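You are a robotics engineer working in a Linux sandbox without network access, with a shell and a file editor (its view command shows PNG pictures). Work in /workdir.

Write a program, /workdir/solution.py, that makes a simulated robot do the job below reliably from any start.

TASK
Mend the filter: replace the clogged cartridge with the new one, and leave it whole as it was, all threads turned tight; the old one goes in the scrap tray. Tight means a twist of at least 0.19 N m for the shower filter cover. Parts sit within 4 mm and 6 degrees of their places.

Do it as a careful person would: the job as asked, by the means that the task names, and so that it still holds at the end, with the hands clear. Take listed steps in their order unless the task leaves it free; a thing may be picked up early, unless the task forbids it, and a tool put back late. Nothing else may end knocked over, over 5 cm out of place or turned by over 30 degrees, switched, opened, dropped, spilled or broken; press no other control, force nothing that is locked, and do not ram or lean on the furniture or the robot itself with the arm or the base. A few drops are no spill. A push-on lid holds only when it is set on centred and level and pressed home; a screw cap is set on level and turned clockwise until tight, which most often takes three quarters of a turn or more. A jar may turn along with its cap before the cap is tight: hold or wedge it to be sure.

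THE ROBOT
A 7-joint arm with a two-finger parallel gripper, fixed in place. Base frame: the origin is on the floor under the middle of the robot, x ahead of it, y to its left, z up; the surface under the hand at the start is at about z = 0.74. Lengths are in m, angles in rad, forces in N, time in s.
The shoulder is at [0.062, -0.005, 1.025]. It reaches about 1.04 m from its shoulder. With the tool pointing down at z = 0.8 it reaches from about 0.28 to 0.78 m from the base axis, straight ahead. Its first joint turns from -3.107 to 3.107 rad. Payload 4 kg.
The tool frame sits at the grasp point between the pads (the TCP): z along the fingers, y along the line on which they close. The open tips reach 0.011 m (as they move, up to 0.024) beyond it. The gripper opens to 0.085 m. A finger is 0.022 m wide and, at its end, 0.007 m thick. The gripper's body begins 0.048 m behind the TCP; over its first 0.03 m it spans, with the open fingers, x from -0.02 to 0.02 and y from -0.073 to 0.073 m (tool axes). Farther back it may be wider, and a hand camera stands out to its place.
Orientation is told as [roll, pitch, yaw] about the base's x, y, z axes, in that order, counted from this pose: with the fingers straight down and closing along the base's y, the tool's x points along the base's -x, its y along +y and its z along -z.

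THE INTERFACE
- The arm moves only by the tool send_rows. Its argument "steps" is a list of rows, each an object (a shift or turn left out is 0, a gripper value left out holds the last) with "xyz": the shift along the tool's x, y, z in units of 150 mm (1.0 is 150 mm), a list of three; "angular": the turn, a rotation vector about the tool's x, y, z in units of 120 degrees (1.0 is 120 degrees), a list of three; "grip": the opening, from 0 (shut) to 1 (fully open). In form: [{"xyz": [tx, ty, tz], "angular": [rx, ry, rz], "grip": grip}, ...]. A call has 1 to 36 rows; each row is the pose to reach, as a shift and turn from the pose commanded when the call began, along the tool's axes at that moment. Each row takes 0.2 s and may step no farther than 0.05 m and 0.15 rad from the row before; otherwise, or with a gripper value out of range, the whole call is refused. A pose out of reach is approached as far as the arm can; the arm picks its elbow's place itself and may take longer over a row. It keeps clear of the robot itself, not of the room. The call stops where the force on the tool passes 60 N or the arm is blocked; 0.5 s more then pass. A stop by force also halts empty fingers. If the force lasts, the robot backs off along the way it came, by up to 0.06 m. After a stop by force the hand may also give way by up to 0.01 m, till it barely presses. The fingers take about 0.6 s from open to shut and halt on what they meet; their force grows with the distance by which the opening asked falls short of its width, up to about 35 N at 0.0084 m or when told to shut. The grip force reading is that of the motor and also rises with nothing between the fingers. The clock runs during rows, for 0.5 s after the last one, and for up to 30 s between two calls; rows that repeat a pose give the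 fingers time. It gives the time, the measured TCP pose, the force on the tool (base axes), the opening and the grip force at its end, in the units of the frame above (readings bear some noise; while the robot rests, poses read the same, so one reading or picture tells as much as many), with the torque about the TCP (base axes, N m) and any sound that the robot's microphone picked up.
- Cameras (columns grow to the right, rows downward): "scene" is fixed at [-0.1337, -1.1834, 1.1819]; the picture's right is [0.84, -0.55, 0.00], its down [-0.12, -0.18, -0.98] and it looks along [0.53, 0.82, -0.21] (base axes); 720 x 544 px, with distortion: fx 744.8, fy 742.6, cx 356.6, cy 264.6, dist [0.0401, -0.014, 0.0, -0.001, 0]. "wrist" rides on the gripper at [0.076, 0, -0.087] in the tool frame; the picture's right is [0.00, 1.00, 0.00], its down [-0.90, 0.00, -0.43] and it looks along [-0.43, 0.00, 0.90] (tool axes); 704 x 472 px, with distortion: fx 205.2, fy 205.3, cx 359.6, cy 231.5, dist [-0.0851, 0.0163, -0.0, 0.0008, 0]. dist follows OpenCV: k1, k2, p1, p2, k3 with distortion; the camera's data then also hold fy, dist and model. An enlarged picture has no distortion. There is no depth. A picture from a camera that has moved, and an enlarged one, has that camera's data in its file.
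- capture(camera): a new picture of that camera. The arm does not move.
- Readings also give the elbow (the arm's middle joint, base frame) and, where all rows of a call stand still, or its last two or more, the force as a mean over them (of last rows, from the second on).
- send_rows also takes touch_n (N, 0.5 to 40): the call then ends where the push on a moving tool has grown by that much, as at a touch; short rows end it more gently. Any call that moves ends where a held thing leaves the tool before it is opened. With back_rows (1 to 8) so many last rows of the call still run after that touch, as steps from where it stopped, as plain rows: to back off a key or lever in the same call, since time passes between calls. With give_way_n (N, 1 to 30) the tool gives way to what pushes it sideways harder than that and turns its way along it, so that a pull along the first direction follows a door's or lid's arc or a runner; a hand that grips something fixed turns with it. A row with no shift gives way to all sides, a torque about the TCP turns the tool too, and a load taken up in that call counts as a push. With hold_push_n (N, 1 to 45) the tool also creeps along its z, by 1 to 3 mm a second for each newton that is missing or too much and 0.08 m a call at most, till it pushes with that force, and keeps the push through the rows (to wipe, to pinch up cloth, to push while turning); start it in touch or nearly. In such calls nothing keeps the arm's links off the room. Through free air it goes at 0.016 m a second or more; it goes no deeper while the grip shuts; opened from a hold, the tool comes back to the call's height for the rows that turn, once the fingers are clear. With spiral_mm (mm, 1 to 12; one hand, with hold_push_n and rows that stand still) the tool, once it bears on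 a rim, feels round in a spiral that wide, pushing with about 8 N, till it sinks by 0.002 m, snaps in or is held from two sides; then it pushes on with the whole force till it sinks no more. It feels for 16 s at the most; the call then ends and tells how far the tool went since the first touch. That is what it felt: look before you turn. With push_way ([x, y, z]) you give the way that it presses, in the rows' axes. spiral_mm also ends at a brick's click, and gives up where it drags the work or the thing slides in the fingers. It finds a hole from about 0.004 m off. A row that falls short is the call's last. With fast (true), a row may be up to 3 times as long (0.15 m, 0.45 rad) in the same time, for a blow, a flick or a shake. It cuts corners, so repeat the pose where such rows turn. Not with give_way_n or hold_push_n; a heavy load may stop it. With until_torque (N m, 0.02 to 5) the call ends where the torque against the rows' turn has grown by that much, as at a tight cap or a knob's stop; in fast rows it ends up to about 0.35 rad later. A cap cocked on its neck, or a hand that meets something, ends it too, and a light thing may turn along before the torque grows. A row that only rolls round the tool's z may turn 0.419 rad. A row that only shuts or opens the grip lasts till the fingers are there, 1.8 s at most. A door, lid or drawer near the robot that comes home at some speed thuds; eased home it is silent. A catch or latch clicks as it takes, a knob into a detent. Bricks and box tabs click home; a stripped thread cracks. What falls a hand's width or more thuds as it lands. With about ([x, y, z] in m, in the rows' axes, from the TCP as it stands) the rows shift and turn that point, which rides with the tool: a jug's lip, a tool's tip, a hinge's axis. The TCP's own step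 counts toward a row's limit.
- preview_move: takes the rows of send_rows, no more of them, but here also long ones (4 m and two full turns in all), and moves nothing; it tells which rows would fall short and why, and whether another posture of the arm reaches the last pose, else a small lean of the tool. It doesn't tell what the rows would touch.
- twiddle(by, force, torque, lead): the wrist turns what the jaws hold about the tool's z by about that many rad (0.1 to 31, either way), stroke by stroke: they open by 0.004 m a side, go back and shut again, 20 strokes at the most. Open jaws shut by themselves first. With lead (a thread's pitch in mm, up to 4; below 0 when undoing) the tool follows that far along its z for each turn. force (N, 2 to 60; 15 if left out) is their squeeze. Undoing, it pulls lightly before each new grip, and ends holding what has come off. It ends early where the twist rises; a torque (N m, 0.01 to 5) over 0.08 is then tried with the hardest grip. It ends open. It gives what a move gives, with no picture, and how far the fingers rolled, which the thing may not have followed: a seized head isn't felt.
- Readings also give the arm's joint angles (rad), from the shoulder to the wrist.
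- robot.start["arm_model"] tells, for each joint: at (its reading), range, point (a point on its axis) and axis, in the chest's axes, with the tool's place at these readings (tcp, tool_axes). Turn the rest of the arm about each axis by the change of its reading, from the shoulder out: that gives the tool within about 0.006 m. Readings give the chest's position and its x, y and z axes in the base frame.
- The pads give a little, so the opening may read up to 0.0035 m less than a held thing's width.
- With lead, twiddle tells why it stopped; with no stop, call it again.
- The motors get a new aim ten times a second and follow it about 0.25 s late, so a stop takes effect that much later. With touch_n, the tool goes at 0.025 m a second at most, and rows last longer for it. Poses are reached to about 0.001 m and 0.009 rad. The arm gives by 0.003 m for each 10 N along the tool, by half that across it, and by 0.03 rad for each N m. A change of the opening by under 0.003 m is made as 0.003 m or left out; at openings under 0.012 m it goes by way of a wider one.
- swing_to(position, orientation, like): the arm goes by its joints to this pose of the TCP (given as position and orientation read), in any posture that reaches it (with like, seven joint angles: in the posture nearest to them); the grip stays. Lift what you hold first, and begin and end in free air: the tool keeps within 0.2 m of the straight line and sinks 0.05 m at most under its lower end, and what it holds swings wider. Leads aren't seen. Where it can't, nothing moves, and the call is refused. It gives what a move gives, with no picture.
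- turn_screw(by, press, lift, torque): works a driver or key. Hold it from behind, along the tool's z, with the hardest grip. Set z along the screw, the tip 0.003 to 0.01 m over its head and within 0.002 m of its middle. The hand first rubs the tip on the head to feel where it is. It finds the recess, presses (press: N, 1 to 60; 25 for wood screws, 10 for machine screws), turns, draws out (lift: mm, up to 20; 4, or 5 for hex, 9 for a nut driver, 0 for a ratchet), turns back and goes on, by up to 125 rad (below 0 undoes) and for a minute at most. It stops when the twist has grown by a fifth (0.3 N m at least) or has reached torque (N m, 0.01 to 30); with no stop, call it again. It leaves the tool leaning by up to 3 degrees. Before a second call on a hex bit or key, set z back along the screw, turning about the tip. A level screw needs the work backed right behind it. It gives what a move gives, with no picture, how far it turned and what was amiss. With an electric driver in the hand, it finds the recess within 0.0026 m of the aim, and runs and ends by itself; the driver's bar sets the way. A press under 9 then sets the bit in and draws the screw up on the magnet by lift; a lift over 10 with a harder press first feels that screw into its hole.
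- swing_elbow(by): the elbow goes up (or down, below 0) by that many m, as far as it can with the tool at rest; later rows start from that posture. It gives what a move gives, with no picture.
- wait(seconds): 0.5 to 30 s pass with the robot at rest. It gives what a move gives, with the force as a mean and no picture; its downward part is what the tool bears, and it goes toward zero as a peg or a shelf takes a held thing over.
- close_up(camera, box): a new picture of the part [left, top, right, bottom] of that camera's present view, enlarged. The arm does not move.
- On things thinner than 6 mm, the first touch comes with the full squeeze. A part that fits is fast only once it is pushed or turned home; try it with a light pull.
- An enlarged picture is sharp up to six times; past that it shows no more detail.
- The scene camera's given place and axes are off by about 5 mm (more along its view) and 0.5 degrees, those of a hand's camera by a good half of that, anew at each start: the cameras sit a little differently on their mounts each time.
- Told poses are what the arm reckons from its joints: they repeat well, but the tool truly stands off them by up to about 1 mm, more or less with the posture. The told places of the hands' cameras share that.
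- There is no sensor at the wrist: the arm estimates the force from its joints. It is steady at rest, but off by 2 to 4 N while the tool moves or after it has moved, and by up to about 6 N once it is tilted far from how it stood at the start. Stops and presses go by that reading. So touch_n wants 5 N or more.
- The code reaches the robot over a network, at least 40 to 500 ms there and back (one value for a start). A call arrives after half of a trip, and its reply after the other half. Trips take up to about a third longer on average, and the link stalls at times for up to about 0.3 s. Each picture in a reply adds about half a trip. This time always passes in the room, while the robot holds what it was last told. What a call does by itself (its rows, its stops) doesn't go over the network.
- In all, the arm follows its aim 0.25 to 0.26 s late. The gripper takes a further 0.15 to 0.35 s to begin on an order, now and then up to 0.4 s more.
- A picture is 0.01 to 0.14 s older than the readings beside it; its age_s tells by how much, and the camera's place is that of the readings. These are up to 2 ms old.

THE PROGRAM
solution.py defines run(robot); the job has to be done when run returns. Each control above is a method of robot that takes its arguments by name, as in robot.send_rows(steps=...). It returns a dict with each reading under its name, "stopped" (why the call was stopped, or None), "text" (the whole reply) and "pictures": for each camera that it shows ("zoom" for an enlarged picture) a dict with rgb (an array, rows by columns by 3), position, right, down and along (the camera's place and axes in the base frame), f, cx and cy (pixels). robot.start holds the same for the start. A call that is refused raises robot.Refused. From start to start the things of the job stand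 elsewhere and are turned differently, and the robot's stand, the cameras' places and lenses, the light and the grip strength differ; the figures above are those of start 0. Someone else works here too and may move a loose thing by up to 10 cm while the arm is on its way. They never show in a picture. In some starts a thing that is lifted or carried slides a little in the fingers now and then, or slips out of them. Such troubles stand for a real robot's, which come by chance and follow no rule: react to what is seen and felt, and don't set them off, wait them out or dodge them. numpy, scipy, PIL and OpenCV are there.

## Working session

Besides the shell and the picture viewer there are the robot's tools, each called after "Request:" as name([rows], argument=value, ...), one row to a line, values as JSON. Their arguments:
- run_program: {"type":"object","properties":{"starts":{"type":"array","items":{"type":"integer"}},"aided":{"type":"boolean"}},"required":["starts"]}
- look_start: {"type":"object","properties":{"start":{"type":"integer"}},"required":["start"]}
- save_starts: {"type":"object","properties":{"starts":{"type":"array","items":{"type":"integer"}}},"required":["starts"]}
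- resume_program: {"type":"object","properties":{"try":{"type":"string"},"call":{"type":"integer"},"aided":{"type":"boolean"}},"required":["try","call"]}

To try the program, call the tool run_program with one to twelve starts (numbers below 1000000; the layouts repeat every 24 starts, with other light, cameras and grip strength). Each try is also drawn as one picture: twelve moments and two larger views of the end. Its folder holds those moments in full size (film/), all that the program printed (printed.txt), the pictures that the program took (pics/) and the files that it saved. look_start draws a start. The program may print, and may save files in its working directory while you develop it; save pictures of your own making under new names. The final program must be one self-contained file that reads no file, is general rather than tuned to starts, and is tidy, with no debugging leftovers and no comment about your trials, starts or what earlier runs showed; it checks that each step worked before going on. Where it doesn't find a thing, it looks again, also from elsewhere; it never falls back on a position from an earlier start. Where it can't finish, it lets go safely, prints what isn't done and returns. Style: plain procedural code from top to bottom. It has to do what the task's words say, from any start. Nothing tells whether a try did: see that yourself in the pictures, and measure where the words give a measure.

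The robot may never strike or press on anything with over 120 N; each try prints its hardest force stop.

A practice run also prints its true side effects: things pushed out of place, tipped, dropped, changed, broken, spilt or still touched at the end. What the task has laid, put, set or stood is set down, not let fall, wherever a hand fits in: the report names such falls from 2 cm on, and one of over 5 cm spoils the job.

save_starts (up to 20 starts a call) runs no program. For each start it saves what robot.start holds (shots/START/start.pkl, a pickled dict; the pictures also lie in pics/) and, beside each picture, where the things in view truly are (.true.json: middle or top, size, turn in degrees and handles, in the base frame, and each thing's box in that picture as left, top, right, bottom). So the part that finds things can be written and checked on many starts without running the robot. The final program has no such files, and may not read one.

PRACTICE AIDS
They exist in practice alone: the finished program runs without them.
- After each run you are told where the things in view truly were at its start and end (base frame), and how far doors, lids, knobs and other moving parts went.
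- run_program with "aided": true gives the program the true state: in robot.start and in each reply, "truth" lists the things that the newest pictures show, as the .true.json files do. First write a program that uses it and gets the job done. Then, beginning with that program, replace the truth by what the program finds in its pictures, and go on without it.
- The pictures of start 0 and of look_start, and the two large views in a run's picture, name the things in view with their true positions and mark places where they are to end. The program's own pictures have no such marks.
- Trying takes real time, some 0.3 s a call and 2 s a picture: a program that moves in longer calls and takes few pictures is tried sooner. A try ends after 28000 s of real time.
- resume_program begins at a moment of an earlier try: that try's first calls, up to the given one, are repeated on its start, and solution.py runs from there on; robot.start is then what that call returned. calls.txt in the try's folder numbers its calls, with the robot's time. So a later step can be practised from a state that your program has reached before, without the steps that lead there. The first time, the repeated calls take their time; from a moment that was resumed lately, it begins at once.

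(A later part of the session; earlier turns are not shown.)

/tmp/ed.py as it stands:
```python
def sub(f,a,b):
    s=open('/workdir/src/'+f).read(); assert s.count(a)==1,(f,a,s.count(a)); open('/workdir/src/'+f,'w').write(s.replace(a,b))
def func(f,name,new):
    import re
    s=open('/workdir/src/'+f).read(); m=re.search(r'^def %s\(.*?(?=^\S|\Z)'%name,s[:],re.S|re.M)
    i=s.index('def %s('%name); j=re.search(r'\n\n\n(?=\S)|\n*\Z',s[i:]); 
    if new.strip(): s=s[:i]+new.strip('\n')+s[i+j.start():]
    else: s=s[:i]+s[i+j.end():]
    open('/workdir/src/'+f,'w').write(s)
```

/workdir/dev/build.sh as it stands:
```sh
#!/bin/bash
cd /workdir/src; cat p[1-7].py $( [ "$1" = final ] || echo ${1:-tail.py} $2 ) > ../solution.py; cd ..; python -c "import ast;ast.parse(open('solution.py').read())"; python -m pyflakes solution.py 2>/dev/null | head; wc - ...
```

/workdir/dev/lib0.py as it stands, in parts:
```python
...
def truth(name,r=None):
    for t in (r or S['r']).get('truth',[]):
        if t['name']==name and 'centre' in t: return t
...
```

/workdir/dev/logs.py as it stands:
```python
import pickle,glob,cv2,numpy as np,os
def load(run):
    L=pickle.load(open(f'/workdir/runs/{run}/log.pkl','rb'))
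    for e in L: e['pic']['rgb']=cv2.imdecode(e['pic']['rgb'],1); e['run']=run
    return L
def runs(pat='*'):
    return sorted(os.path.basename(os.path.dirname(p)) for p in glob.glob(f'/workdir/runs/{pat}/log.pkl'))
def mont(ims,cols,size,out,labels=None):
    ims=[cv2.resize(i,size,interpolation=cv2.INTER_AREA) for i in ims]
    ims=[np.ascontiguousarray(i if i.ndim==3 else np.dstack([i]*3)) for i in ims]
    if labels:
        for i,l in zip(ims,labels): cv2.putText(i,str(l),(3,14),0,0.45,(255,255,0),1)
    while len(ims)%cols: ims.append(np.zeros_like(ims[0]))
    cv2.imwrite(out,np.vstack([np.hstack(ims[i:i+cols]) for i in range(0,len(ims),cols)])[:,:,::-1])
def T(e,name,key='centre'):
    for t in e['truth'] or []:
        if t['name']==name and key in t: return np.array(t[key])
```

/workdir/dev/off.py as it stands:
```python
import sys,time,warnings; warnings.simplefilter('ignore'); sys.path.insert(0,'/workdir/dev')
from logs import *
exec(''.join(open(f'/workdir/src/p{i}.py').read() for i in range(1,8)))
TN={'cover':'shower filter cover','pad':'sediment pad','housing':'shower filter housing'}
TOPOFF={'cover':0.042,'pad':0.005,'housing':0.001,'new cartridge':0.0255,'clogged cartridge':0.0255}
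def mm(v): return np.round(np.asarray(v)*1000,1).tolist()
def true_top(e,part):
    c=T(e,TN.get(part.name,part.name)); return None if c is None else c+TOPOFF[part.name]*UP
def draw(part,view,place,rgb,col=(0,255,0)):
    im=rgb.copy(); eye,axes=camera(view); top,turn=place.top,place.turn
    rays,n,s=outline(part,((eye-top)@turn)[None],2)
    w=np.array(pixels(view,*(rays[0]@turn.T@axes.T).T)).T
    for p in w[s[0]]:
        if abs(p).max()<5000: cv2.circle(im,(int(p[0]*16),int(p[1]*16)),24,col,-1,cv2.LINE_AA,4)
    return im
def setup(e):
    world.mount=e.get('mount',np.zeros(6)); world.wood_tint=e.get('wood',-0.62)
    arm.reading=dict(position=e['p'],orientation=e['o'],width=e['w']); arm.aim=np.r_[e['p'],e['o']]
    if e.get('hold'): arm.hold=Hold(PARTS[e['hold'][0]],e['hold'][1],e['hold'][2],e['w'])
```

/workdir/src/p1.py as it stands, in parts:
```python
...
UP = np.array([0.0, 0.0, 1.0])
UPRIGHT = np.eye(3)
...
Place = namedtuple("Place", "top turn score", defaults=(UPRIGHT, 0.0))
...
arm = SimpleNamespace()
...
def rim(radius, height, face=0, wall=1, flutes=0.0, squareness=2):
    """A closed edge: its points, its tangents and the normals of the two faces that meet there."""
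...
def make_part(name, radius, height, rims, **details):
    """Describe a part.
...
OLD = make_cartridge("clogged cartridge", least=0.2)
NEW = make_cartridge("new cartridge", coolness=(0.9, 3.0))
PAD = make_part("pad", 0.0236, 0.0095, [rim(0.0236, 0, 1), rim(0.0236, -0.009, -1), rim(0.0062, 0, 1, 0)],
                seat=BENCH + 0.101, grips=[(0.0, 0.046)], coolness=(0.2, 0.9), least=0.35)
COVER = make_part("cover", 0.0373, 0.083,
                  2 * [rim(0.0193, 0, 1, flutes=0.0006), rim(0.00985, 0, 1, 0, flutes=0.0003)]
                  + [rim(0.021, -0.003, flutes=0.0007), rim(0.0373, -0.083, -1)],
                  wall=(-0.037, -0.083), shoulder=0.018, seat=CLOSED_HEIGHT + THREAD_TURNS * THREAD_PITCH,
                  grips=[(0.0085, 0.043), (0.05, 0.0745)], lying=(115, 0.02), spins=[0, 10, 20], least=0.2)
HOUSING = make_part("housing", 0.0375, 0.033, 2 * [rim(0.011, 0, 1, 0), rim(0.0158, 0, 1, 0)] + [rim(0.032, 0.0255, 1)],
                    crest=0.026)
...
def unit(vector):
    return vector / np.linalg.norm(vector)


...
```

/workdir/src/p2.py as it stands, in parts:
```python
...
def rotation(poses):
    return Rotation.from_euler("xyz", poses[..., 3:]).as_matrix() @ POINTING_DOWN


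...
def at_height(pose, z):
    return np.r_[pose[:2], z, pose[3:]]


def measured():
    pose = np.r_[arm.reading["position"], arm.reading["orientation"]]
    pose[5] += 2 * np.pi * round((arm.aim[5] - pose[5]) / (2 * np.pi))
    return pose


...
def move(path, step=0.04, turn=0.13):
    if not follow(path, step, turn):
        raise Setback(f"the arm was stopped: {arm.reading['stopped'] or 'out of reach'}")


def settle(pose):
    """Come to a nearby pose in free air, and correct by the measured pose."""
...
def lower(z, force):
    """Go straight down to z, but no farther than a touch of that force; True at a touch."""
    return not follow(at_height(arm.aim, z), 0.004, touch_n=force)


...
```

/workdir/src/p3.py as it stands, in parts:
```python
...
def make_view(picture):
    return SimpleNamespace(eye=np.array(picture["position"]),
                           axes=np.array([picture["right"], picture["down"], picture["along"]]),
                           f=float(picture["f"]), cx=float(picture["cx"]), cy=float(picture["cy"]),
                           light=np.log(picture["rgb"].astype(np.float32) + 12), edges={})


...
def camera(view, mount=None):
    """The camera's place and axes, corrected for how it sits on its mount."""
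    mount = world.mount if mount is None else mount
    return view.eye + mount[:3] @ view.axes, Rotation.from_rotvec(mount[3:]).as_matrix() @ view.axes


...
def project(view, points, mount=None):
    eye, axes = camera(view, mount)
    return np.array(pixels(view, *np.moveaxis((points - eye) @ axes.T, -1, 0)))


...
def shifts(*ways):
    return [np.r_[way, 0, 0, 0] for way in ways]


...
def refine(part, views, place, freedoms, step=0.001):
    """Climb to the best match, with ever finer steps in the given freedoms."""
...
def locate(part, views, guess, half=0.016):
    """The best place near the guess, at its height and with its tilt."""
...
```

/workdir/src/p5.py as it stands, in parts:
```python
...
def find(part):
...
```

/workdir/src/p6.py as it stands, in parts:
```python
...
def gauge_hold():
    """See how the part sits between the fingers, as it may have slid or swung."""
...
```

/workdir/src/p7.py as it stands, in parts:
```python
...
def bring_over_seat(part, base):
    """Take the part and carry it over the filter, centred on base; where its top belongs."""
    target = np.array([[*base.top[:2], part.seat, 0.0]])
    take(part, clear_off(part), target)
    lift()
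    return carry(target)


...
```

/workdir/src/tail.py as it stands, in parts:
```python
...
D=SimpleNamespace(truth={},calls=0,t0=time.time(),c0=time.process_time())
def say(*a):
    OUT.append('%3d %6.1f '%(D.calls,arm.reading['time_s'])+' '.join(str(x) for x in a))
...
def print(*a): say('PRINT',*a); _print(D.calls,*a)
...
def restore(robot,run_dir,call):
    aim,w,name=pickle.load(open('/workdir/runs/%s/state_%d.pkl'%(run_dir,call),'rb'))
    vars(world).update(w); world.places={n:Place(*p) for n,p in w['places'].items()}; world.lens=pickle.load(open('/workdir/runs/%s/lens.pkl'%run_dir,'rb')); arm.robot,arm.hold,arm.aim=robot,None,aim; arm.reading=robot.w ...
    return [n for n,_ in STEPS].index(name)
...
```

View /tmp/m.png

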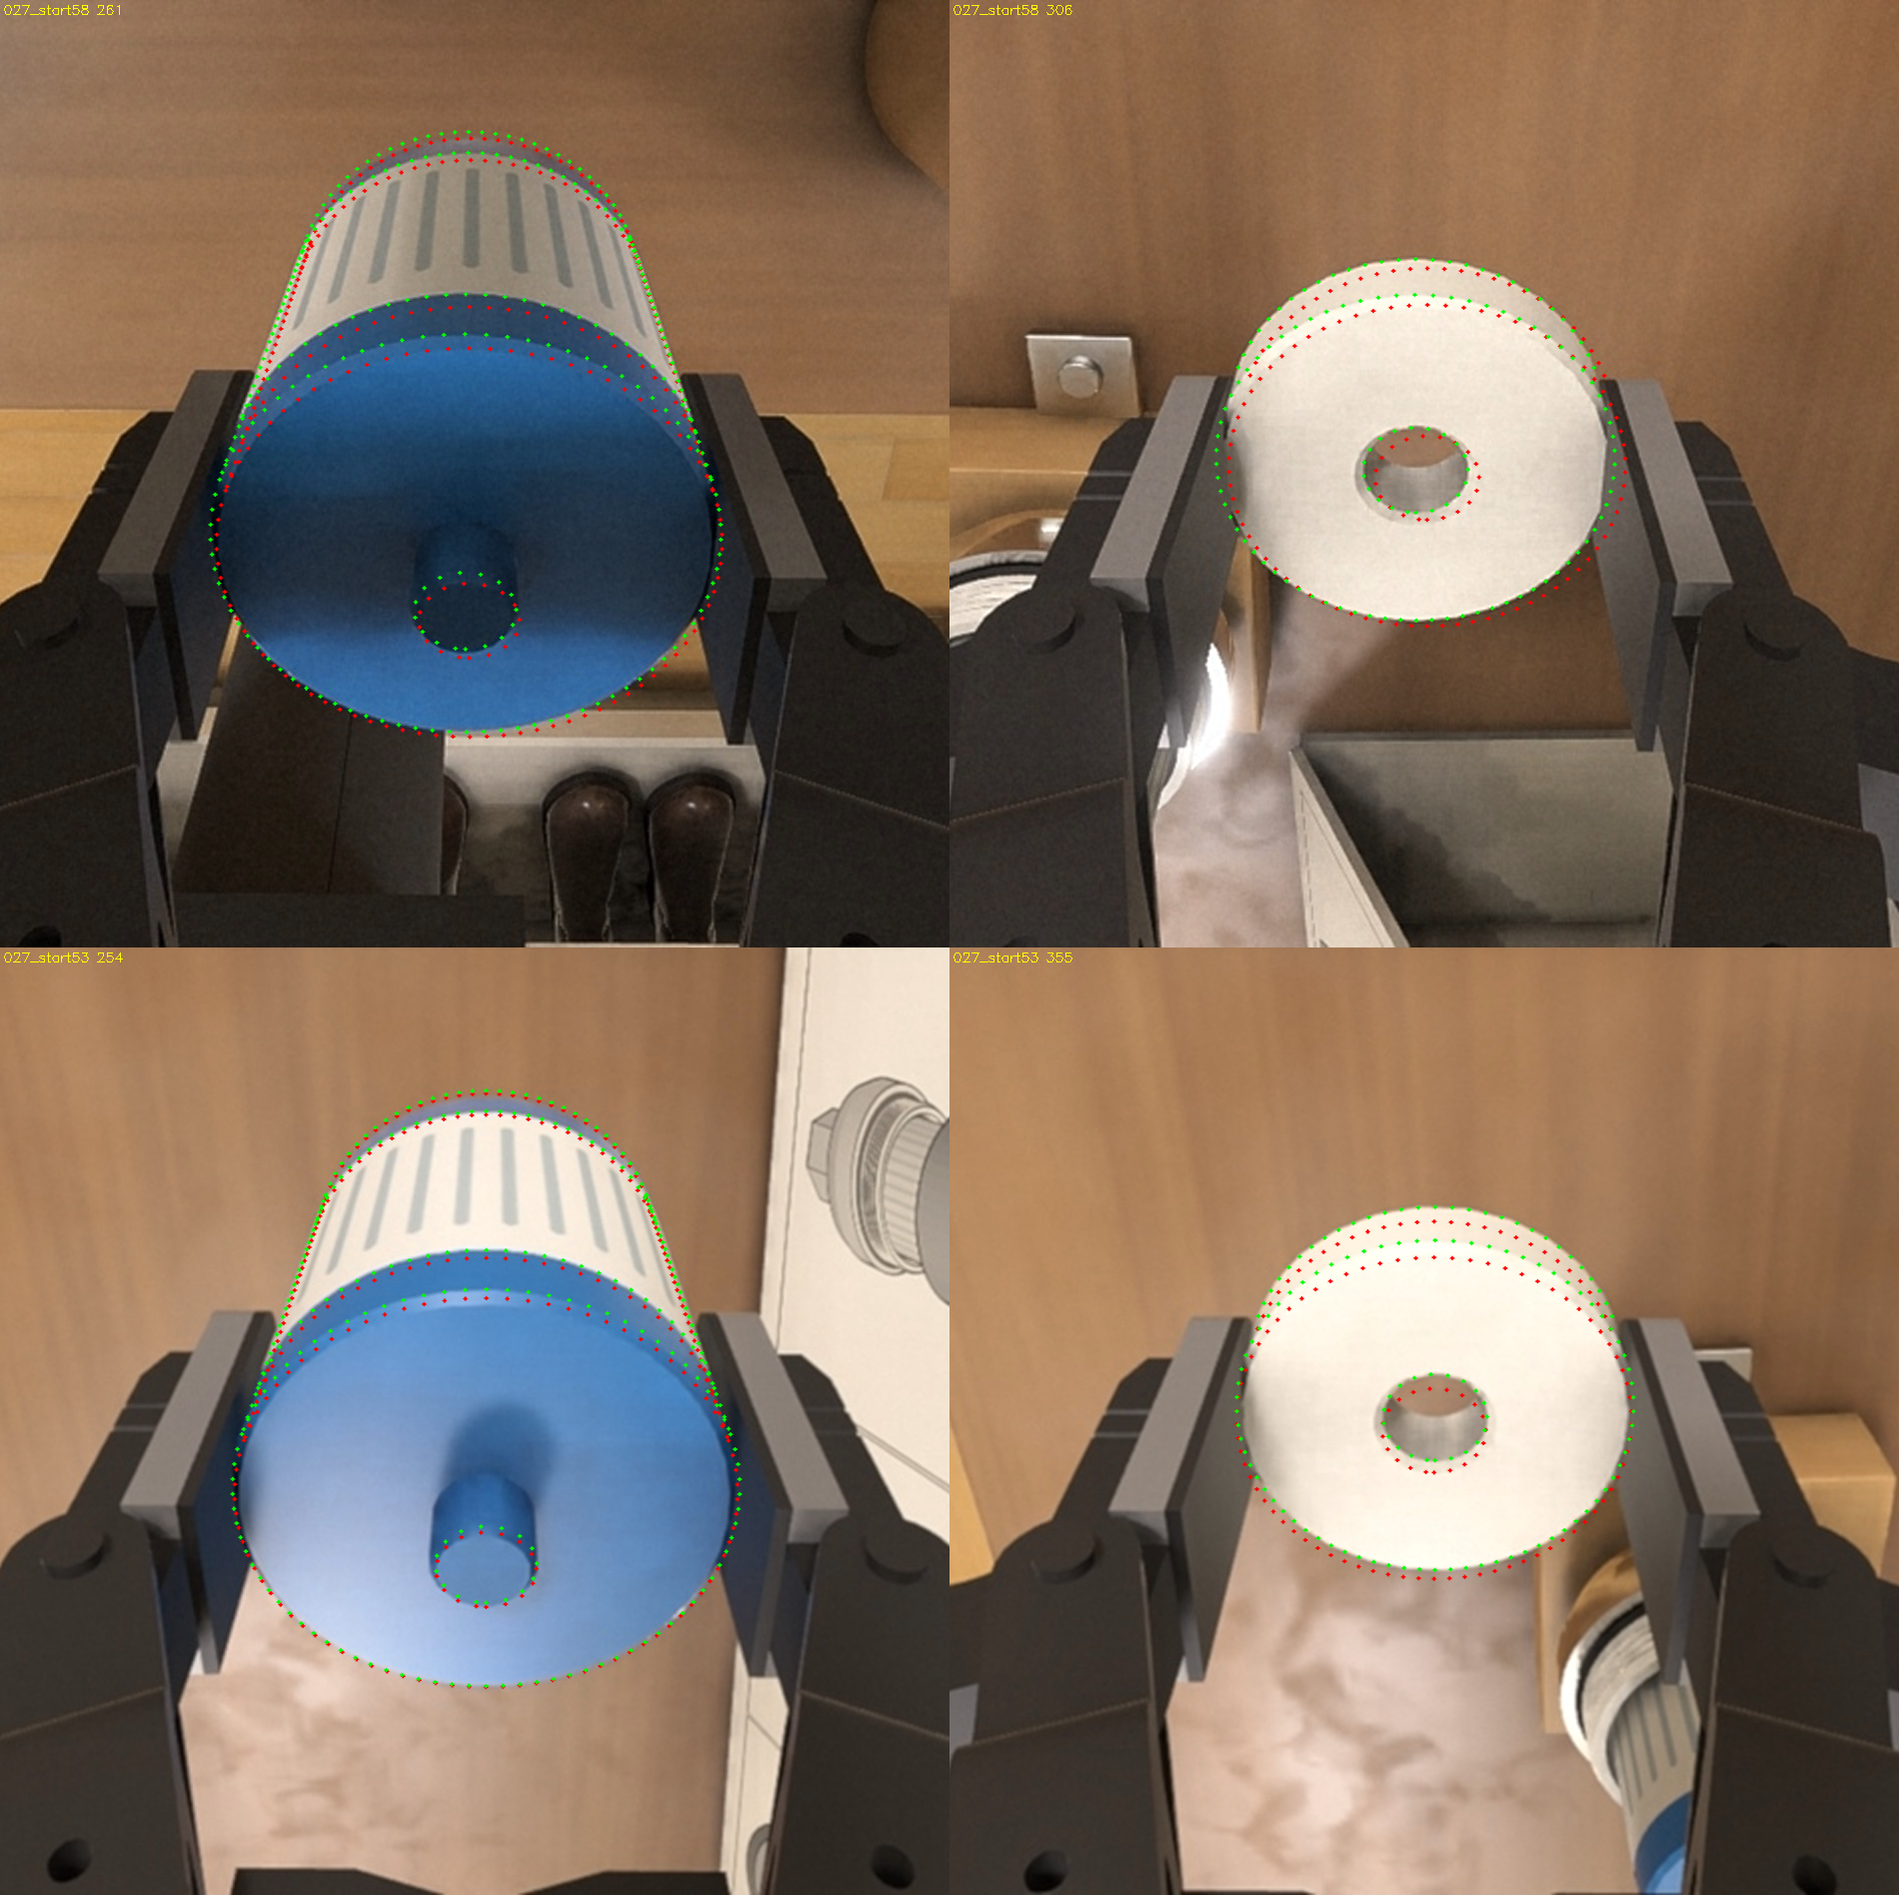

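```bash
cd /workdir && cat > dev/f5.py <<'EOF'
exec(open('/workdir/dev/off.py').read())
PAD.rims=np.concatenate([rim(0.0236, 0, 1), rim(0.0236, -0.009, -1), rim(0.007, 0, 1, 0)])
for run in runs('027*'):
    S=[]
    for e in load(run):
        if e['pic']['f']<400 or e['tag']<12: continue
        setup(e); v=make_view(e['pic'])
        for part in (NEW,OLD,PAD,COVER):
            t=true_top(e,part)
            if t is None: continue
            w=project(v,t); H,W=v.light.shape[:2]
            if abs(w[0]-W/2)>70 or abs(w[1]-H/2)>90: continue
            p=refine(part,[v],locate(part,[v],Place(t),0.002),shifts(*UPRIGHT))
            if p.score<(0.38 if part is COVER else 0.48) or np.abs(p.top-t).max()>0.004: continue
            eye,axes=camera(v); held=bool(e['hold'])
            S.append((SimpleNamespace(eye=v.eye,axes=v.axes),axes@(p.top-eye),t,part.name,held,rotation(arm.aim)))
    m=e['mount']
    def res(x,S,w=0.6):
        out=[]
        for v,seen,t,n,h,R in S:
            eye,axes=camera(v,x[:6]); er=axes@(t+x[6:]-eye)-seen; out.append((er-w*(er@unit(seen))*unit(seen))/0.0003)
        return np.concatenate(out)
    use=[s for s in S if s[3]!='cover']
    x=least_squares(lambda x: np.r_[res(x,S),x[:3]/0.005,x[3:6]/0.005],np.r_[m,0,0,0],loss='soft_l1',x_scale=0.001).x
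    print(run,len(S),'calib',mm(m),'bundle',mm(x[:6]),'arm',mm(x[6:]))
    for name,xx in (('calib',np.r_[m,x[6:]]),('bundle',x)):
        G={}
        for v,seen,t,n,h,R in S:
            eye,axes=camera(v,xx[:6]); er=(eye+seen@axes-t-xx[6:])@R
            ang=math.degrees(math.atan2(seen[1],seen[2])); G.setdefault((n[-3:],'held' if h else 'above' if ang<-12 else 'obl'),[]).append(er)
        print('   ',name,'; '.join('%s-%s %s'%(*k,mm(np.mean(g,0))[::2]) for k,g in sorted(G.items())))
EOF
python dev/f5.py
```

```text
027_start49 53 calib [2.3, -2.8, -3.8, -1.7, -2.0, 2.4] bundle [2.5, -2.2, -3.6, -4.1, 0.3, 4.9] arm [1.1, -0.2, -0.2]
    calib dge-above [-0.2, -0.4]; dge-held [0.9, 0.8]; dge-obl [0.8, -0.7]; pad-above [0.3, -1.3]; pad-held [1.2, -0.3]; pad-obl [1.1, -0.8]; ver-above [-0.1, 0.1]; ver-held [0.4, 0.3]; ver-obl [0.2, -0.1]
    bundle dge-above [-0.4, -0.5]; dge-held [0.5, 0.9]; dge-obl [0.5, -0.7]; pad-above [0.1, -1.5]; pad-held [0.8, -0.2]; pad-obl [0.9, -0.8]; ver-above [-0.3, -0.0]; ver-held [0.0, 0.4]; ver-obl [-0.0, -0.0]
027_start51 52 calib [0.6, -3.9, 4.4, -0.7, -0.7, 1.9] bundle [-0.2, -3.1, 4.5, -4.8, -0.7, 2.9] arm [-1.1, -0.2, 0.1]
    calib dge-above [0.1, 0.4]; dge-held [0.5, 0.4]; dge-obl [0.6, -0.7]; pad-above [-0.2, -1.2]; pad-held [1.2, -0.4]; pad-obl [0.6, -0.7]; ver-above [-0.1, 0.5]; ver-held [0.3, 0.0]; ver-obl [0.1, -0.0]
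    bundle dge-above [-0.1, 0.2]; dge-held [0.1, 0.6]; dge-obl [0.5, -0.5]; pad-above [-0.3, -1.4]; pad-held [0.8, -0.2]; pad-obl [0.5, -0.6]; ver-above [-0.2, 0.4]; ver-held [-0.1, 0.2]; ver-obl [-0.1, 0.1]
027_start53 66 calib [-0.7, 0.9, 1.3, -0.8, -0.5, 1.7] bundle [0.4, 2.3, 0.5, -5.8, 5.8, 4.2] arm [0.9, 0.3, 0.8]
    calib dge-above [-0.4, 1.0]; dge-held [0.8, 1.3]; dge-obl [0.4, 0.5]; pad-above [-0.1, -0.3]; pad-held [1.1, 1.1]; pad-obl [0.9, 0.0]; ver-above [-0.1, 1.1]; ver-held [0.5, 1.6]; ver-obl [0.2, 0.9]
    bundle dge-above [-0.6, -0.4]; dge-held [0.2, 0.3]; dge-obl [0.3, -0.6]; pad-above [-0.2, -1.7]; pad-held [0.6, 0.1]; pad-obl [0.8, -1.0]; ver-above [-0.2, -0.3]; ver-held [0.0, 0.6]; ver-obl [0.1, -0.1]
027_start56 78 calib [-2.2, -4.4, -5.9, -0.2, -0.2, 3.5] bundle [-3.2, -2.7, -6.9, -0.2, 1.6, 2.9] arm [-0.9, -2.9, 1.5]
    calib dge-above [1.0, 1.8]; dge-held [1.9, 1.9]; dge-obl [1.6, 1.3]; pad-above [0.8, 0.5]; pad-held [1.1, 2.0]; pad-obl [1.3, 1.3]; ver-above [0.7, 1.6]; ver-held [1.3, 1.8]; ver-obl [0.8, 1.7]
    bundle dge-above [-0.0, 0.2]; dge-held [0.8, 0.3]; dge-obl [0.5, -0.4]; pad-above [-0.3, -1.1]; pad-held [0.1, 0.3]; pad-obl [0.2, -0.3]; ver-above [-0.4, -0.0]; ver-held [0.2, 0.1]; ver-obl [-0.2, 0.1]
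027_start58 69 calib [0.6, -1.5, 0.7, -0.8, -0.6, 0.6] bundle [1.5, -1.1, 2.1, -6.2, 3.9, 6.3] arm [-0.9, -0.9, -1.5]
    calib dge-above [-0.3, -1.4]; dge-held [0.4, -1.1]; dge-obl [0.7, -2.2]; pad-above [-0.3, -2.7]; pad-held [1.0, -1.4]; pad-obl [0.4, -2.2]; ver-above [-0.3, -1.2]; ver-held [0.2, -0.8]; ver-obl [0.1, -1.5]
    bundle dge-above [-0.3, -0.3]; dge-held [-0.0, 0.4]; dge-obl [0.7, -0.7]; pad-above [-0.3, -1.6]; pad-held [0.6, 0.1]; pad-obl [0.4, -0.7]; ver-above [-0.4, -0.1]; ver-held [-0.2, 0.7]; ver-obl [0.0, -0.0]
027_start62 57 calib [-1.6, 0.9, -1.1, 3.3, 0.8, -0.4] bundle [-1.8, 1.8, -2.0, 1.6, 3.2, 1.6] arm [-0.4, 1.7, 1.1]
    calib dge-above [-0.7, 1.5]; dge-held [0.1, 1.3]; dge-obl [0.3, 0.5]; pad-above [-0.0, -0.5]; pad-held [0.7, 1.4]; pad-obl [1.0, 0.0]; ver-above [0.2, 1.0]; ver-held [0.4, 1.3]; ver-obl [0.3, 1.1]
    bundle dge-above [-0.9, 0.4]; dge-held [-0.2, 0.3]; dge-obl [0.1, -0.6]; pad-above [-0.2, -1.7]; pad-held [0.4, 0.4]; pad-obl [0.7, -1.0]; ver-above [-0.0, -0.1]; ver-held [0.1, 0.2]; ver-obl [0.1, 0.1]
```

```bash
cd /workdir && ls runs/027_start53/*.pkl && cat > /tmp/e.py <<'EOF'
exec(open('/tmp/ed.py').read())
sub('p1.py','rim(0.0236, 0, 1), rim(0.0236, -0.009, -1), rim(0.0062, 0, 1, 0)','rim(0.0235, 0, 1), rim(0.0235, -0.009, -1), rim(0.007, 0, 1, 0)')
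sub('p1.py','make_part("pad", 0.0236','make_part("pad", 0.0235')
EOF
python /tmp/e.py; cat > src/x_basin.py <<'EOF'
def MAIN(robot):
    restore(robot,'027_start53',CALL)
    top=bring_over_seat(NEW, find(HOUSING))
    gauge_hold()
    pose = np.r_[0, 0, 0, 0, arm.hold.lean, arm.aim[5]]
    pose[:3] = top - rotation(pose) @ arm.hold.offset
    move(at_height(pose,pose[2]+0.034),0.01)
    for dx,dy in [(0,0),(0,0),(0,1),(0,-1),(1,0),(-1,0),(0,2),(0,-2),(2,0),(-2,0),(0,3),(0,-3),(3,0),(-3,0),(0,0),(0,1),(0,1)]:
        p=pose+np.r_[dx*0.001,dy*0.001,0,0,0,0]
        settle(at_height(p,pose[2]+0.034))
        lower(pose[2]-0.01,7); e1=measured()-pose
        e2=e1
        if e1[2]>0.004: lower(pose[2]-0.01,14); e2=measured()-pose
        say('TRY',dx,dy,mm(e1[:3]),mm(e2[:3]))
        move(at_height(arm.aim,pose[2]+0.034),0.006)
        if (dx,dy) in((0,0),(-2,0),(-3,0)): gauge_hold(); say('housing',D.truth['shower filter housing']['centre'])
EOF
c=$(ls runs/027_start53/state_*.pkl | sed -E 's/.*_([0-9]+).pkl/\1/' | sort -n | sed -n 6p); echo $c; sed -i "s/CALL/$c/" src/x_basin.py; dev/build.sh tail.py x_basin.py
```

```text
runs/027_start53/lens.pkl
runs/027_start53/log.pkl
runs/027_start53/state_0.pkl
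runs/027_start53/state_132.pkl
runs/027_start53/state_177.pkl
runs/027_start53/state_22.pkl
runs/027_start53/state_227.pkl
runs/027_start53/state_328.pkl
runs/027_start53/state_372.pkl
runs/027_start53/state_421.pkl
runs/027_start53/state_500.pkl
runs/027_start53/state_94.pkl
227
1315 solution.py
```

Request:
resume_program(try="027_start53", call=227, aided=true)

```text
start 53: the program ran to its end; ended at 618 s after 107 calls; force stops 0; side effects: sf cartridge is still touched; picture: runs/028_start53/film.png
truly, at the start (base frame, m): new cartridge middle [0.591, -0.076, 0.773], turned -145.0 degrees; shower filter cover middle [0.615, 0.05, 0.827], turned -90.0 degrees; scrap tray top [0.62, 0.37, 0.744], turned -90.0 degrees; shower filter housing middle [0.615, 0.05, 0.772], turned -90.0 degrees
truly, at the end (base frame, m): new cartridge middle [0.616, 0.05, 0.84], turned -146.0 degrees; sediment pad middle [0.556, 0.17, 0.745], turned -89.0 degrees; shower filter cover middle [0.72, 0.155, 0.782], turned -90.0 degrees; clogged cartridge middle [0.62, 0.37, 0.777], turned -87.0 degrees; scrap tray top [0.62, 0.37, 0.744], turned -90.0 degrees; shower filter housing middle [0.616, 0.05, 0.772], turned -90.0 degrees; leaflet middle [0.765, -0.218, 0.873], turned -87.0 degrees; scrap tray middle [0.62, 0.37, 0.755], turned -90.0 degrees
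334  618.2 end real 405 cpu 5
```

```bash
cd /workdir && r=$(ls -d runs/028* | head -1); grep -E "TRY|gauge|housing" $r/trace.txt | cut -c1-170
```

```text
234  441.9 fit housing [616.2, 50.1, 771.5] tilt 0.0 sc 0.66 err [1.2, 0.1, -1.5] true tilt 0
251  466.5 gauge new cartridge [591.6, -75.2, 893.6] tilt 0.4 sc 0.61 err [0.5, 0.6, -0.9] true tilt 0 off [1.1, -0.3, -4.0] lean 0.5 w 0.0541
254  470.8 gauge new cartridge [616.3, 49.8, 893.8] tilt 0.2 sc 0.52 err [0.4, 0.8, -0.7] true tilt 0 off [0.9, -0.4, -4.5] lean 0.5 w 0.0541
258  478.4 TRY 0 0 [0.0, 0.0, 21.0] [-0.1, 0.4, 16.4]
260  480.1 gauge new cartridge [616.7, 50.1, 864.6] tilt 0.4 sc 0.52 err [0.8, 0.9, -0.9] true tilt 1 off [1.0, -0.4, -3.5] lean 0.8 w 0.0541
260  480.1 housing [0.615, 0.05, 0.772]
263  486.1 TRY 0 0 [0.1, -0.3, 21.1] [0.5, -0.1, 15.9]
265  488.1 gauge new cartridge [616.7, 49.1, 863.6] tilt 0.2 sc 0.49 err [0.6, 1.1, -1.9] true tilt 1 off [1.0, -0.4, -3.5] lean 0.8 w 0.0541
265  488.1 housing [0.615, 0.05, 0.772]
270  496.6 TRY 0 1 [-0.6, 1.2, 20.8] [0.0, 1.0, 16.0]
275  505.2 TRY 0 -1 [-0.6, -0.3, 21.0] [-0.4, -0.3, 15.8]
280  514.4 TRY 1 0 [0.7, 0.8, -0.5] [0.7, 0.8, -0.5]
285  524.0 TRY -1 0 [-1.6, -0.1, -0.6] [-1.6, -0.1, -0.6]
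289  532.3 TRY 0 2 [-0.5, 2.2, -0.4] [-0.5, 2.2, -0.4]
292  539.2 TRY 0 -2 [0.2, -0.8, -0.2] [0.2, -0.8, -0.2]
297  548.8 TRY 2 0 [0.8, 0.6, -0.2] [0.8, 0.6, -0.2]
301  557.1 TRY -2 0 [-2.2, -0.3, -0.5] [-2.2, -0.3, -0.5]
303  559.5 gauge new cartridge [614.2, 50.0, 864.3] tilt 0.5 sc 0.52 err [0.2, 0.7, -1.2] true tilt 0 off [1.0, 0.0, -4.1] lean 0.8 w 0.0541
303  559.5 housing [0.615, 0.049, 0.772]
305  564.6 TRY 0 3 [-0.4, 2.3, -0.6] [-0.4, 2.3, -0.6]
311  575.1 TRY 0 -3 [-0.1, -1.8, 14.3] [0.3, -1.8, 13.4]
317  584.8 TRY 3 0 [3.9, -0.7, 25.2] [5.8, 0.8, 23.2]
320  591.0 TRY -3 0 [-2.8, -0.1, -0.6] [-2.8, -0.1, -0.6]
322  593.3 gauge new cartridge [613.5, 49.9, 864.7] tilt 0.2 sc 0.50 err [0.6, 0.8, -0.8] true tilt 1 off [1.0, -0.3, -4.0] lean 0.8 w 0.0541
322  593.3 housing [0.614, 0.05, 0.772]
324  598.6 TRY 0 0 [0.0, 0.3, -0.9] [0.0, 0.3, -0.9]
326  601.0 gauge new cartridge [616.6, 49.3, 864.7] tilt 0.4 sc 0.52 err [0.5, 1.2, -0.8] true tilt 0 off [0.9, -0.1, -4.4] lean 0.8 w 0.0541
326  601.0 housing [0.615, 0.05, 0.772]
328  606.3 TRY 0 1 [0.1, 0.4, -0.7] [0.1, 0.4, -0.7]
333  615.9 TRY 0 1 [-0.1, 0.7, -0.8] [-0.1, 0.7, -0.8]
```

```bash
cd /workdir && cat > src/x_basin.py <<'EOF'
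def MAIN(robot):
    restore(robot,'027_start53',227)
    top=bring_over_seat(NEW, find(HOUSING))
    gauge_hold()
    pose = np.r_[0, 0, 0, 0, arm.hold.lean, arm.aim[5]]
    pose[:3] = top - rotation(pose) @ arm.hold.offset
    move(at_height(pose,pose[2]+0.034),0.01)
    for rep in range(2):
        settle(at_height(pose,pose[2]+0.034))
        for z in list(range(24,-3,-2))+list(range(2,30,4)):
            move(at_height(pose,pose[2]+z*0.001),0.002)
            say('TRY',z,mm((measured()-pose)[:3]),arm.reading['wrist_force'],arm.reading['ft_torque'])
            if arm.reading['wrist_force'][2]>32: break
        move(at_height(pose,pose[2]+0.034),0.006)
        gauge_hold(); say('housing',D.truth['shower filter housing']['centre'])
EOF
dev/build.sh tail.py x_basin.py
```

```text
1314 solution.py
```

Request:
resume_program(try="027_start53", call=227, aided=true)

```text
start 53: the program ran to its end; ended at 553 s after 77 calls; force stops 0; side effects: sf cartridge is still touched; picture: runs/029_start53/film.png
truly, at the start (base frame, m): new cartridge middle [0.591, -0.076, 0.773], turned -145.0 degrees; shower filter cover middle [0.615, 0.05, 0.827], turned -90.0 degrees; scrap tray top [0.62, 0.37, 0.744], turned -90.0 degrees; shower filter housing middle [0.615, 0.05, 0.772], turned -90.0 degrees
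truly, at the end (base frame, m): new cartridge middle [0.616, 0.049, 0.84], turned -146.0 degrees; sediment pad middle [0.556, 0.17, 0.745], turned -89.0 degrees; shower filter cover middle [0.72, 0.155, 0.782], turned -90.0 degrees; clogged cartridge middle [0.62, 0.37, 0.777], turned -87.0 degrees; scrap tray top [0.62, 0.37, 0.744], turned -90.0 degrees; shower filter housing middle [0.615, 0.05, 0.772], turned -88.0 degrees; leaflet middle [0.765, -0.218, 0.873], turned -87.0 degrees; scrap tray middle [0.62, 0.37, 0.755], turned -90.0 degrees
304  552.0 end real 90 cpu 3
```

```bash
cd /workdir && r=$(ls -d runs/029* | head -1); grep -E "TRY|gauge|housing" $r/trace.txt | cut -c12-150
```

```text
fit housing [616.3, 50.1, 771.9] tilt 0.0 sc 0.63 err [1.3, 0.1, -1.1] true tilt 0
gauge new cartridge [592.1, -74.4, 894.3] tilt 0.4 sc 0.60 err [1.0, 1.4, -0.2] true tilt 0 off [1.4, 0.2, -4.9] lean 0.5 w 0.0541
gauge new cartridge [616.4, 49.8, 893.7] tilt 0.2 sc 0.52 err [0.5, 0.8, -0.8] true tilt 0 off [1.4, 0.1, -5.3] lean 0.5 w 0.0541
TRY 24 [-0.2, -0.6, 24.1] [0.8, -0.9, 0.2] [0.1, 0.03, -0.01]
TRY 22 [0.0, -0.3, 21.8] [0.9, 0.3, -0.1] [0.02, 0.09, 0.04]
TRY 20 [0.1, -0.3, 21.4] [0.7, -0.7, 2.6] [0.12, 0.03, 0.04]
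TRY 18 [0.2, -0.2, 21.4] [-0.6, -1.0, 6.9] [0.1, 0.1, 0.05]
TRY 16 [0.2, -0.2, 21.4] [-1.6, -1.1, 9.8] [0.08, 0.14, 0.05]
TRY 14 [0.5, -0.1, 20.7] [-2.4, -1.7, 12.0] [0.19, 0.17, 0.06]
TRY 12 [0.5, 0.1, 18.7] [-2.9, -2.0, 12.3] [0.19, 0.12, 0.07]
TRY 10 [0.5, 0.1, 16.8] [-1.9, -0.7, 13.5] [0.14, 0.12, 0.06]
TRY 8 [0.5, 0.1, 16.5] [-2.4, -0.8, 15.5] [0.16, 0.14, 0.04]
TRY 6 [0.5, 0.1, 16.5] [-3.5, -0.9, 18.8] [0.15, 0.2, 0.0]
TRY 4 [0.6, 0.3, 16.2] [-4.6, -1.1, 21.6] [0.11, 0.23, -0.02]
TRY 2 [0.6, 0.3, 14.8] [-5.1, -2.4, 21.4] [0.21, 0.23, 0.03]
TRY 0 [0.9, 0.4, 12.5] [-2.9, -1.4, 18.6] [0.06, 0.38, 0.04]
TRY -2 [0.8, 0.4, 10.1] [-3.4, -0.9, 20.9] [0.04, 0.4, 0.07]
TRY 2 [0.7, 0.4, 10.0] [-1.3, -0.4, 14.3] [0.04, 0.3, 0.04]
TRY 6 [0.6, 0.4, 10.0] [0.8, -0.2, 8.1] [0.06, 0.19, 0.07]
TRY 10 [0.3, 0.0, 10.1] [2.8, 0.0, 1.3] [0.15, 0.07, 0.07]
TRY 14 [0.2, 0.2, 13.8] [-0.2, -0.1, -2.8] [-0.08, 0.01, 0.05]
TRY 18 [0.2, 0.3, 17.7] [-0.4, -0.9, -2.4] [0.09, -0.07, 0.02]
TRY 22 [0.6, -0.3, 22.2] [0.4, -2.3, -1.4] [0.4, 0.13, 0.06]
TRY 26 [0.4, -0.6, 26.3] [2.1, -1.6, -4.2] [0.19, 0.34, 0.02]
gauge new cartridge [616.4, 49.2, 864.5] tilt 0.3 sc 0.52 err [0.3, 1.3, -1.0] true tilt 1 off [0.9, 0.0, -4.3] lean 0.5 w 0.0541
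housing [0.615, 0.05, 0.772]
TRY 24 [0.1, -0.4, 24.2] [0.4, 0.3, 0.2] [-0.14, 0.09, -0.02]
TRY 22 [0.3, -0.1, 21.9] [-0.1, -0.9, 1.0] [0.04, -0.04, -0.04]
TRY 20 [0.4, 0.1, 21.4] [-0.5, -0.9, 2.1] [0.08, -0.18, -0.06]
TRY 18 [0.4, 0.1, 21.3] [-0.9, -0.5, 6.7] [0.07, -0.1, -0.05]
TRY 16 [0.5, 0.1, 21.3] [-2.2, -0.7, 10.3] [0.07, -0.08, -0.07]
TRY 14 [0.6, 0.2, 21.1] [-3.5, -1.0, 12.1] [-0.05, -0.04, -0.05]
TRY 12 [0.7, 0.0, 19.1] [-1.9, 0.2, 11.6] [-0.04, 0.1, -0.02]
TRY 10 [0.8, 0.3, 17.4] [-1.8, -0.8, 11.8] [0.09, 0.12, -0.03]
TRY 8 [0.8, 0.3, 16.5] [-3.6, -1.3, 12.4] [0.15, 0.0, -0.06]
TRY 6 [0.9, 0.3, 16.5] [-5.0, -1.6, 16.3] [0.19, 0.02, -0.08]
TRY 4 [0.9, 0.3, 16.3] [-6.3, -1.4, 19.4] [0.18, 0.06, -0.11]
TRY 2 [0.8, 0.5, 14.9] [-6.9, -1.6, 20.3] [0.17, -0.05, -0.08]
TRY 0 [1.0, 0.4, 12.7] [-5.6, -2.1, 19.4] [0.23, 0.11, -0.02]
TRY -2 [0.9, 0.2, 10.8] [-7.1, 0.7, 20.0] [-0.13, -0.15, -0.07]
TRY 2 [0.9, 0.2, 10.7] [-5.3, 1.1, 13.6] [-0.14, -0.29, -0.09]
TRY 6 [0.8, 0.2, 10.7] [-3.0, 1.4, 7.1] [-0.13, -0.4, -0.06]
TRY 10 [0.2, -0.4, 10.6] [-0.7, 1.6, 1.5] [-0.08, -0.38, -0.06]
TRY 14 [0.1, 0.2, 13.3] [-0.1, -0.6, -3.0] [0.03, 0.02, -0.03]
TRY 18 [0.0, 0.1, 17.6] [0.2, 0.0, -2.9] [-0.03, -0.07, -0.03]
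TRY 22 [-0.2, -0.1, 22.4] [-0.3, 1.1, 0.1] [-0.23, -0.13, -0.06]
TRY 26 [0.2, -0.8, 25.7] [-1.3, 0.0, 1.2] [-0.08, -0.18, -0.05]
gauge new cartridge [616.2, 49.2, 864.2] tilt 0.3 sc 0.53 err [0.1, 0.3, -1.3] true tilt 1 off [1.0, -0.2, -4.4] lean 0.5 w 0.0541
housing [0.615, 0.05, 0.772]
```

```bash
cd /workdir && cat > src/x_basin.py <<'EOF'
def MAIN(robot):
    restore(robot,'027_start53',227)
    top=bring_over_seat(NEW, find(HOUSING))
    gauge_hold()
    pose = np.r_[0, 0, 0, 0, arm.hold.lean, arm.aim[5]]
    pose[:3] = top - rotation(pose) @ arm.hold.offset
    move(at_height(pose,pose[2]+0.03),0.01)
    G=[(0,0,0,0,0),(0,0,10,0,0),(0,0,-10,0,0),(0,0,0,1,0),(0,0,0,-1,0),(0,0,0,0,1),(0,0,0,0,-1),(0,0,0,0,0)]
    G+=[(dx,dy,0,0,0) for dx,dy in [(-1,0),(0,0),(-2,0),(0,0),(-1,1),(-1,-1),(0,1),(0,-1),(0,0),(0,2),(0,0),(1,0),(0,0),(1,1),(1,-1),(0,0),(0,-2),(0,0)]]
    for dx,dy,dyaw,r,pi in G:
        p=pose+np.r_[dx*0.001,dy*0.001,0,np.radians([r,pi,dyaw])]
        p[:3]+=(rotation(pose)-rotation(p))@(arm.hold.offset+0.059*UP)
        settle(at_height(p,pose[2]+0.03))
        move(at_height(p,pose[2]+0.015),0.002); e=measured()-p; F=arm.reading['wrist_force']
        move(at_height(arm.aim,pose[2]+0.03),0.006)
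        say('TRY',dx,dy,dyaw,r,pi,mm(e[:3]),F)
    gauge_hold(); say('housing',D.truth['shower filter housing'])
EOF
dev/build.sh tail.py x_basin.py
```

```text
1316 solution.py
```

Request:
resume_program(try="027_start53", call=227, aided=true)

```text
start 53: the program ran to its end; ended at 662 s after 130 calls; force stops 0; side effects: sf cartridge is still touched; picture: runs/030_start53/film.png
truly, at the start (base frame, m): new cartridge middle [0.591, -0.076, 0.773], turned -145.0 degrees; shower filter cover middle [0.615, 0.05, 0.827], turned -90.0 degrees; scrap tray top [0.62, 0.37, 0.744], turned -90.0 degrees; shower filter housing middle [0.615, 0.05, 0.772], turned -90.0 degrees
truly, at the end (base frame, m): new cartridge middle [0.616, 0.049, 0.836], turned -146.0 degrees; sediment pad middle [0.556, 0.17, 0.745], turned -89.0 degrees; shower filter cover middle [0.72, 0.155, 0.782], turned -90.0 degrees; clogged cartridge middle [0.62, 0.37, 0.777], turned -87.0 degrees; scrap tray top [0.62, 0.37, 0.744], turned -90.0 degrees; shower filter housing middle [0.615, 0.05, 0.772], turned -90.0 degrees; leaflet middle [0.765, -0.218, 0.873], turned -87.0 degrees; scrap tray middle [0.62, 0.37, 0.755], turned -90.0 degrees
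357  661.6 end real 160 cpu 3
```

```bash
cd /workdir && r=$(ls -d runs/030* | head -1); grep -E "TRY|gauge|housing" $r/trace.txt | cut -c12-250
```

```text
fit housing [616.3, 50.1, 772.0] tilt 0.0 sc 0.64 err [1.3, 0.1, -1.0] true tilt 0
gauge new cartridge [591.3, -74.8, 894.4] tilt 0.4 sc 0.60 err [0.2, 1.0, -0.1] true tilt 0 off [1.4, -0.1, -4.4] lean 0.5 w 0.0541
gauge new cartridge [616.7, 49.9, 893.8] tilt 0.2 sc 0.53 err [0.8, 0.9, -0.7] true tilt 0 off [1.4, -0.3, -4.4] lean 0.5 w 0.0541
TRY 0 0 0 0 0 [-0.1, 0.0, 20.8] [-3.1, -0.1, 9.6]
TRY 0 0 10 0 0 [-0.7, -0.2, 14.9] [-0.5, 2.0, -0.9]
TRY 0 0 -10 0 0 [-0.4, -0.3, 15.2] [0.3, -1.6, 0.7]
TRY 0 0 0 1 0 [0.0, -0.1, 20.9] [-4.5, 1.0, 9.6]
TRY 0 0 0 -1 0 [-0.2, 0.4, 20.7] [-4.9, -2.0, 9.6]
TRY 0 0 0 0 1 [-0.3, 0.3, 20.4] [-2.4, -2.6, 10.9]
TRY 0 0 0 0 -1 [-0.3, -0.1, 20.5] [-3.0, -0.5, 9.8]
TRY 0 0 0 0 0 [0.0, 0.6, 20.7] [-3.3, -0.3, 10.3]
TRY -1 0 0 0 0 [0.2, 0.6, 20.8] [-2.9, -1.4, 10.1]
TRY 0 0 0 0 0 [-0.2, 0.2, 20.6] [-2.9, -0.8, 8.6]
TRY -2 0 0 0 0 [0.1, 0.1, 20.5] [-2.0, 0.0, 12.1]
TRY 0 0 0 0 0 [0.0, 0.4, 20.5] [-2.4, -1.6, 8.4]
TRY -1 1 0 0 0 [0.5, 0.0, 20.8] [-3.6, -1.8, 9.5]
TRY -1 -1 0 0 0 [0.5, 0.8, 20.4] [-0.5, -0.6, 9.9]
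TRY 0 1 0 0 0 [0.2, 0.1, 20.8] [-1.5, -1.7, 9.9]
TRY 0 -1 0 0 0 [0.2, 0.6, 20.6] [-4.6, -0.4, 9.7]
TRY 0 0 0 0 0 [0.2, 0.4, 20.5] [-4.1, -2.2, 10.8]
TRY 0 2 0 0 0 [0.6, -0.4, 20.4] [-3.5, -0.7, 9.4]
TRY 0 0 0 0 0 [-0.2, 0.4, 20.8] [-2.3, -1.5, 10.5]
TRY 1 0 0 0 0 [0.5, -0.1, 21.0] [-1.6, -1.9, 8.8]
TRY 0 0 0 0 0 [0.2, -0.4, 20.8] [-2.9, -0.3, 10.3]
TRY 1 1 0 0 0 [0.3, 0.0, 20.4] [-3.0, 0.0, 9.0]
TRY 1 -1 0 0 0 [-0.2, 0.7, 14.3] [-0.3, -1.5, -1.0]
TRY 0 0 0 0 0 [-0.6, -0.3, 14.7] [0.4, -1.5, -0.1]
TRY 0 -2 0 0 0 [0.4, 0.8, 15.3] [-0.1, 0.2, 0.0]
TRY 0 0 0 0 0 [-0.1, -0.1, 20.4] [-3.9, -1.4, 9.8]
gauge new cartridge [616.1, 49.6, 860.9] tilt 0.3 sc 0.55 err [0.2, 0.7, -0.6] true tilt 1 off [0.9, -0.1, -4.1] lean 0.5 w 0.0541
housing {'name': 'shower filter housing', 'centre': [0.615, 0.05, 0.772], 'size': [0.075, 0.073, 0.052], 'yaw': -90.0, 'tilt': 0, 'foot_top_z': [0.746, 0.798]}
```

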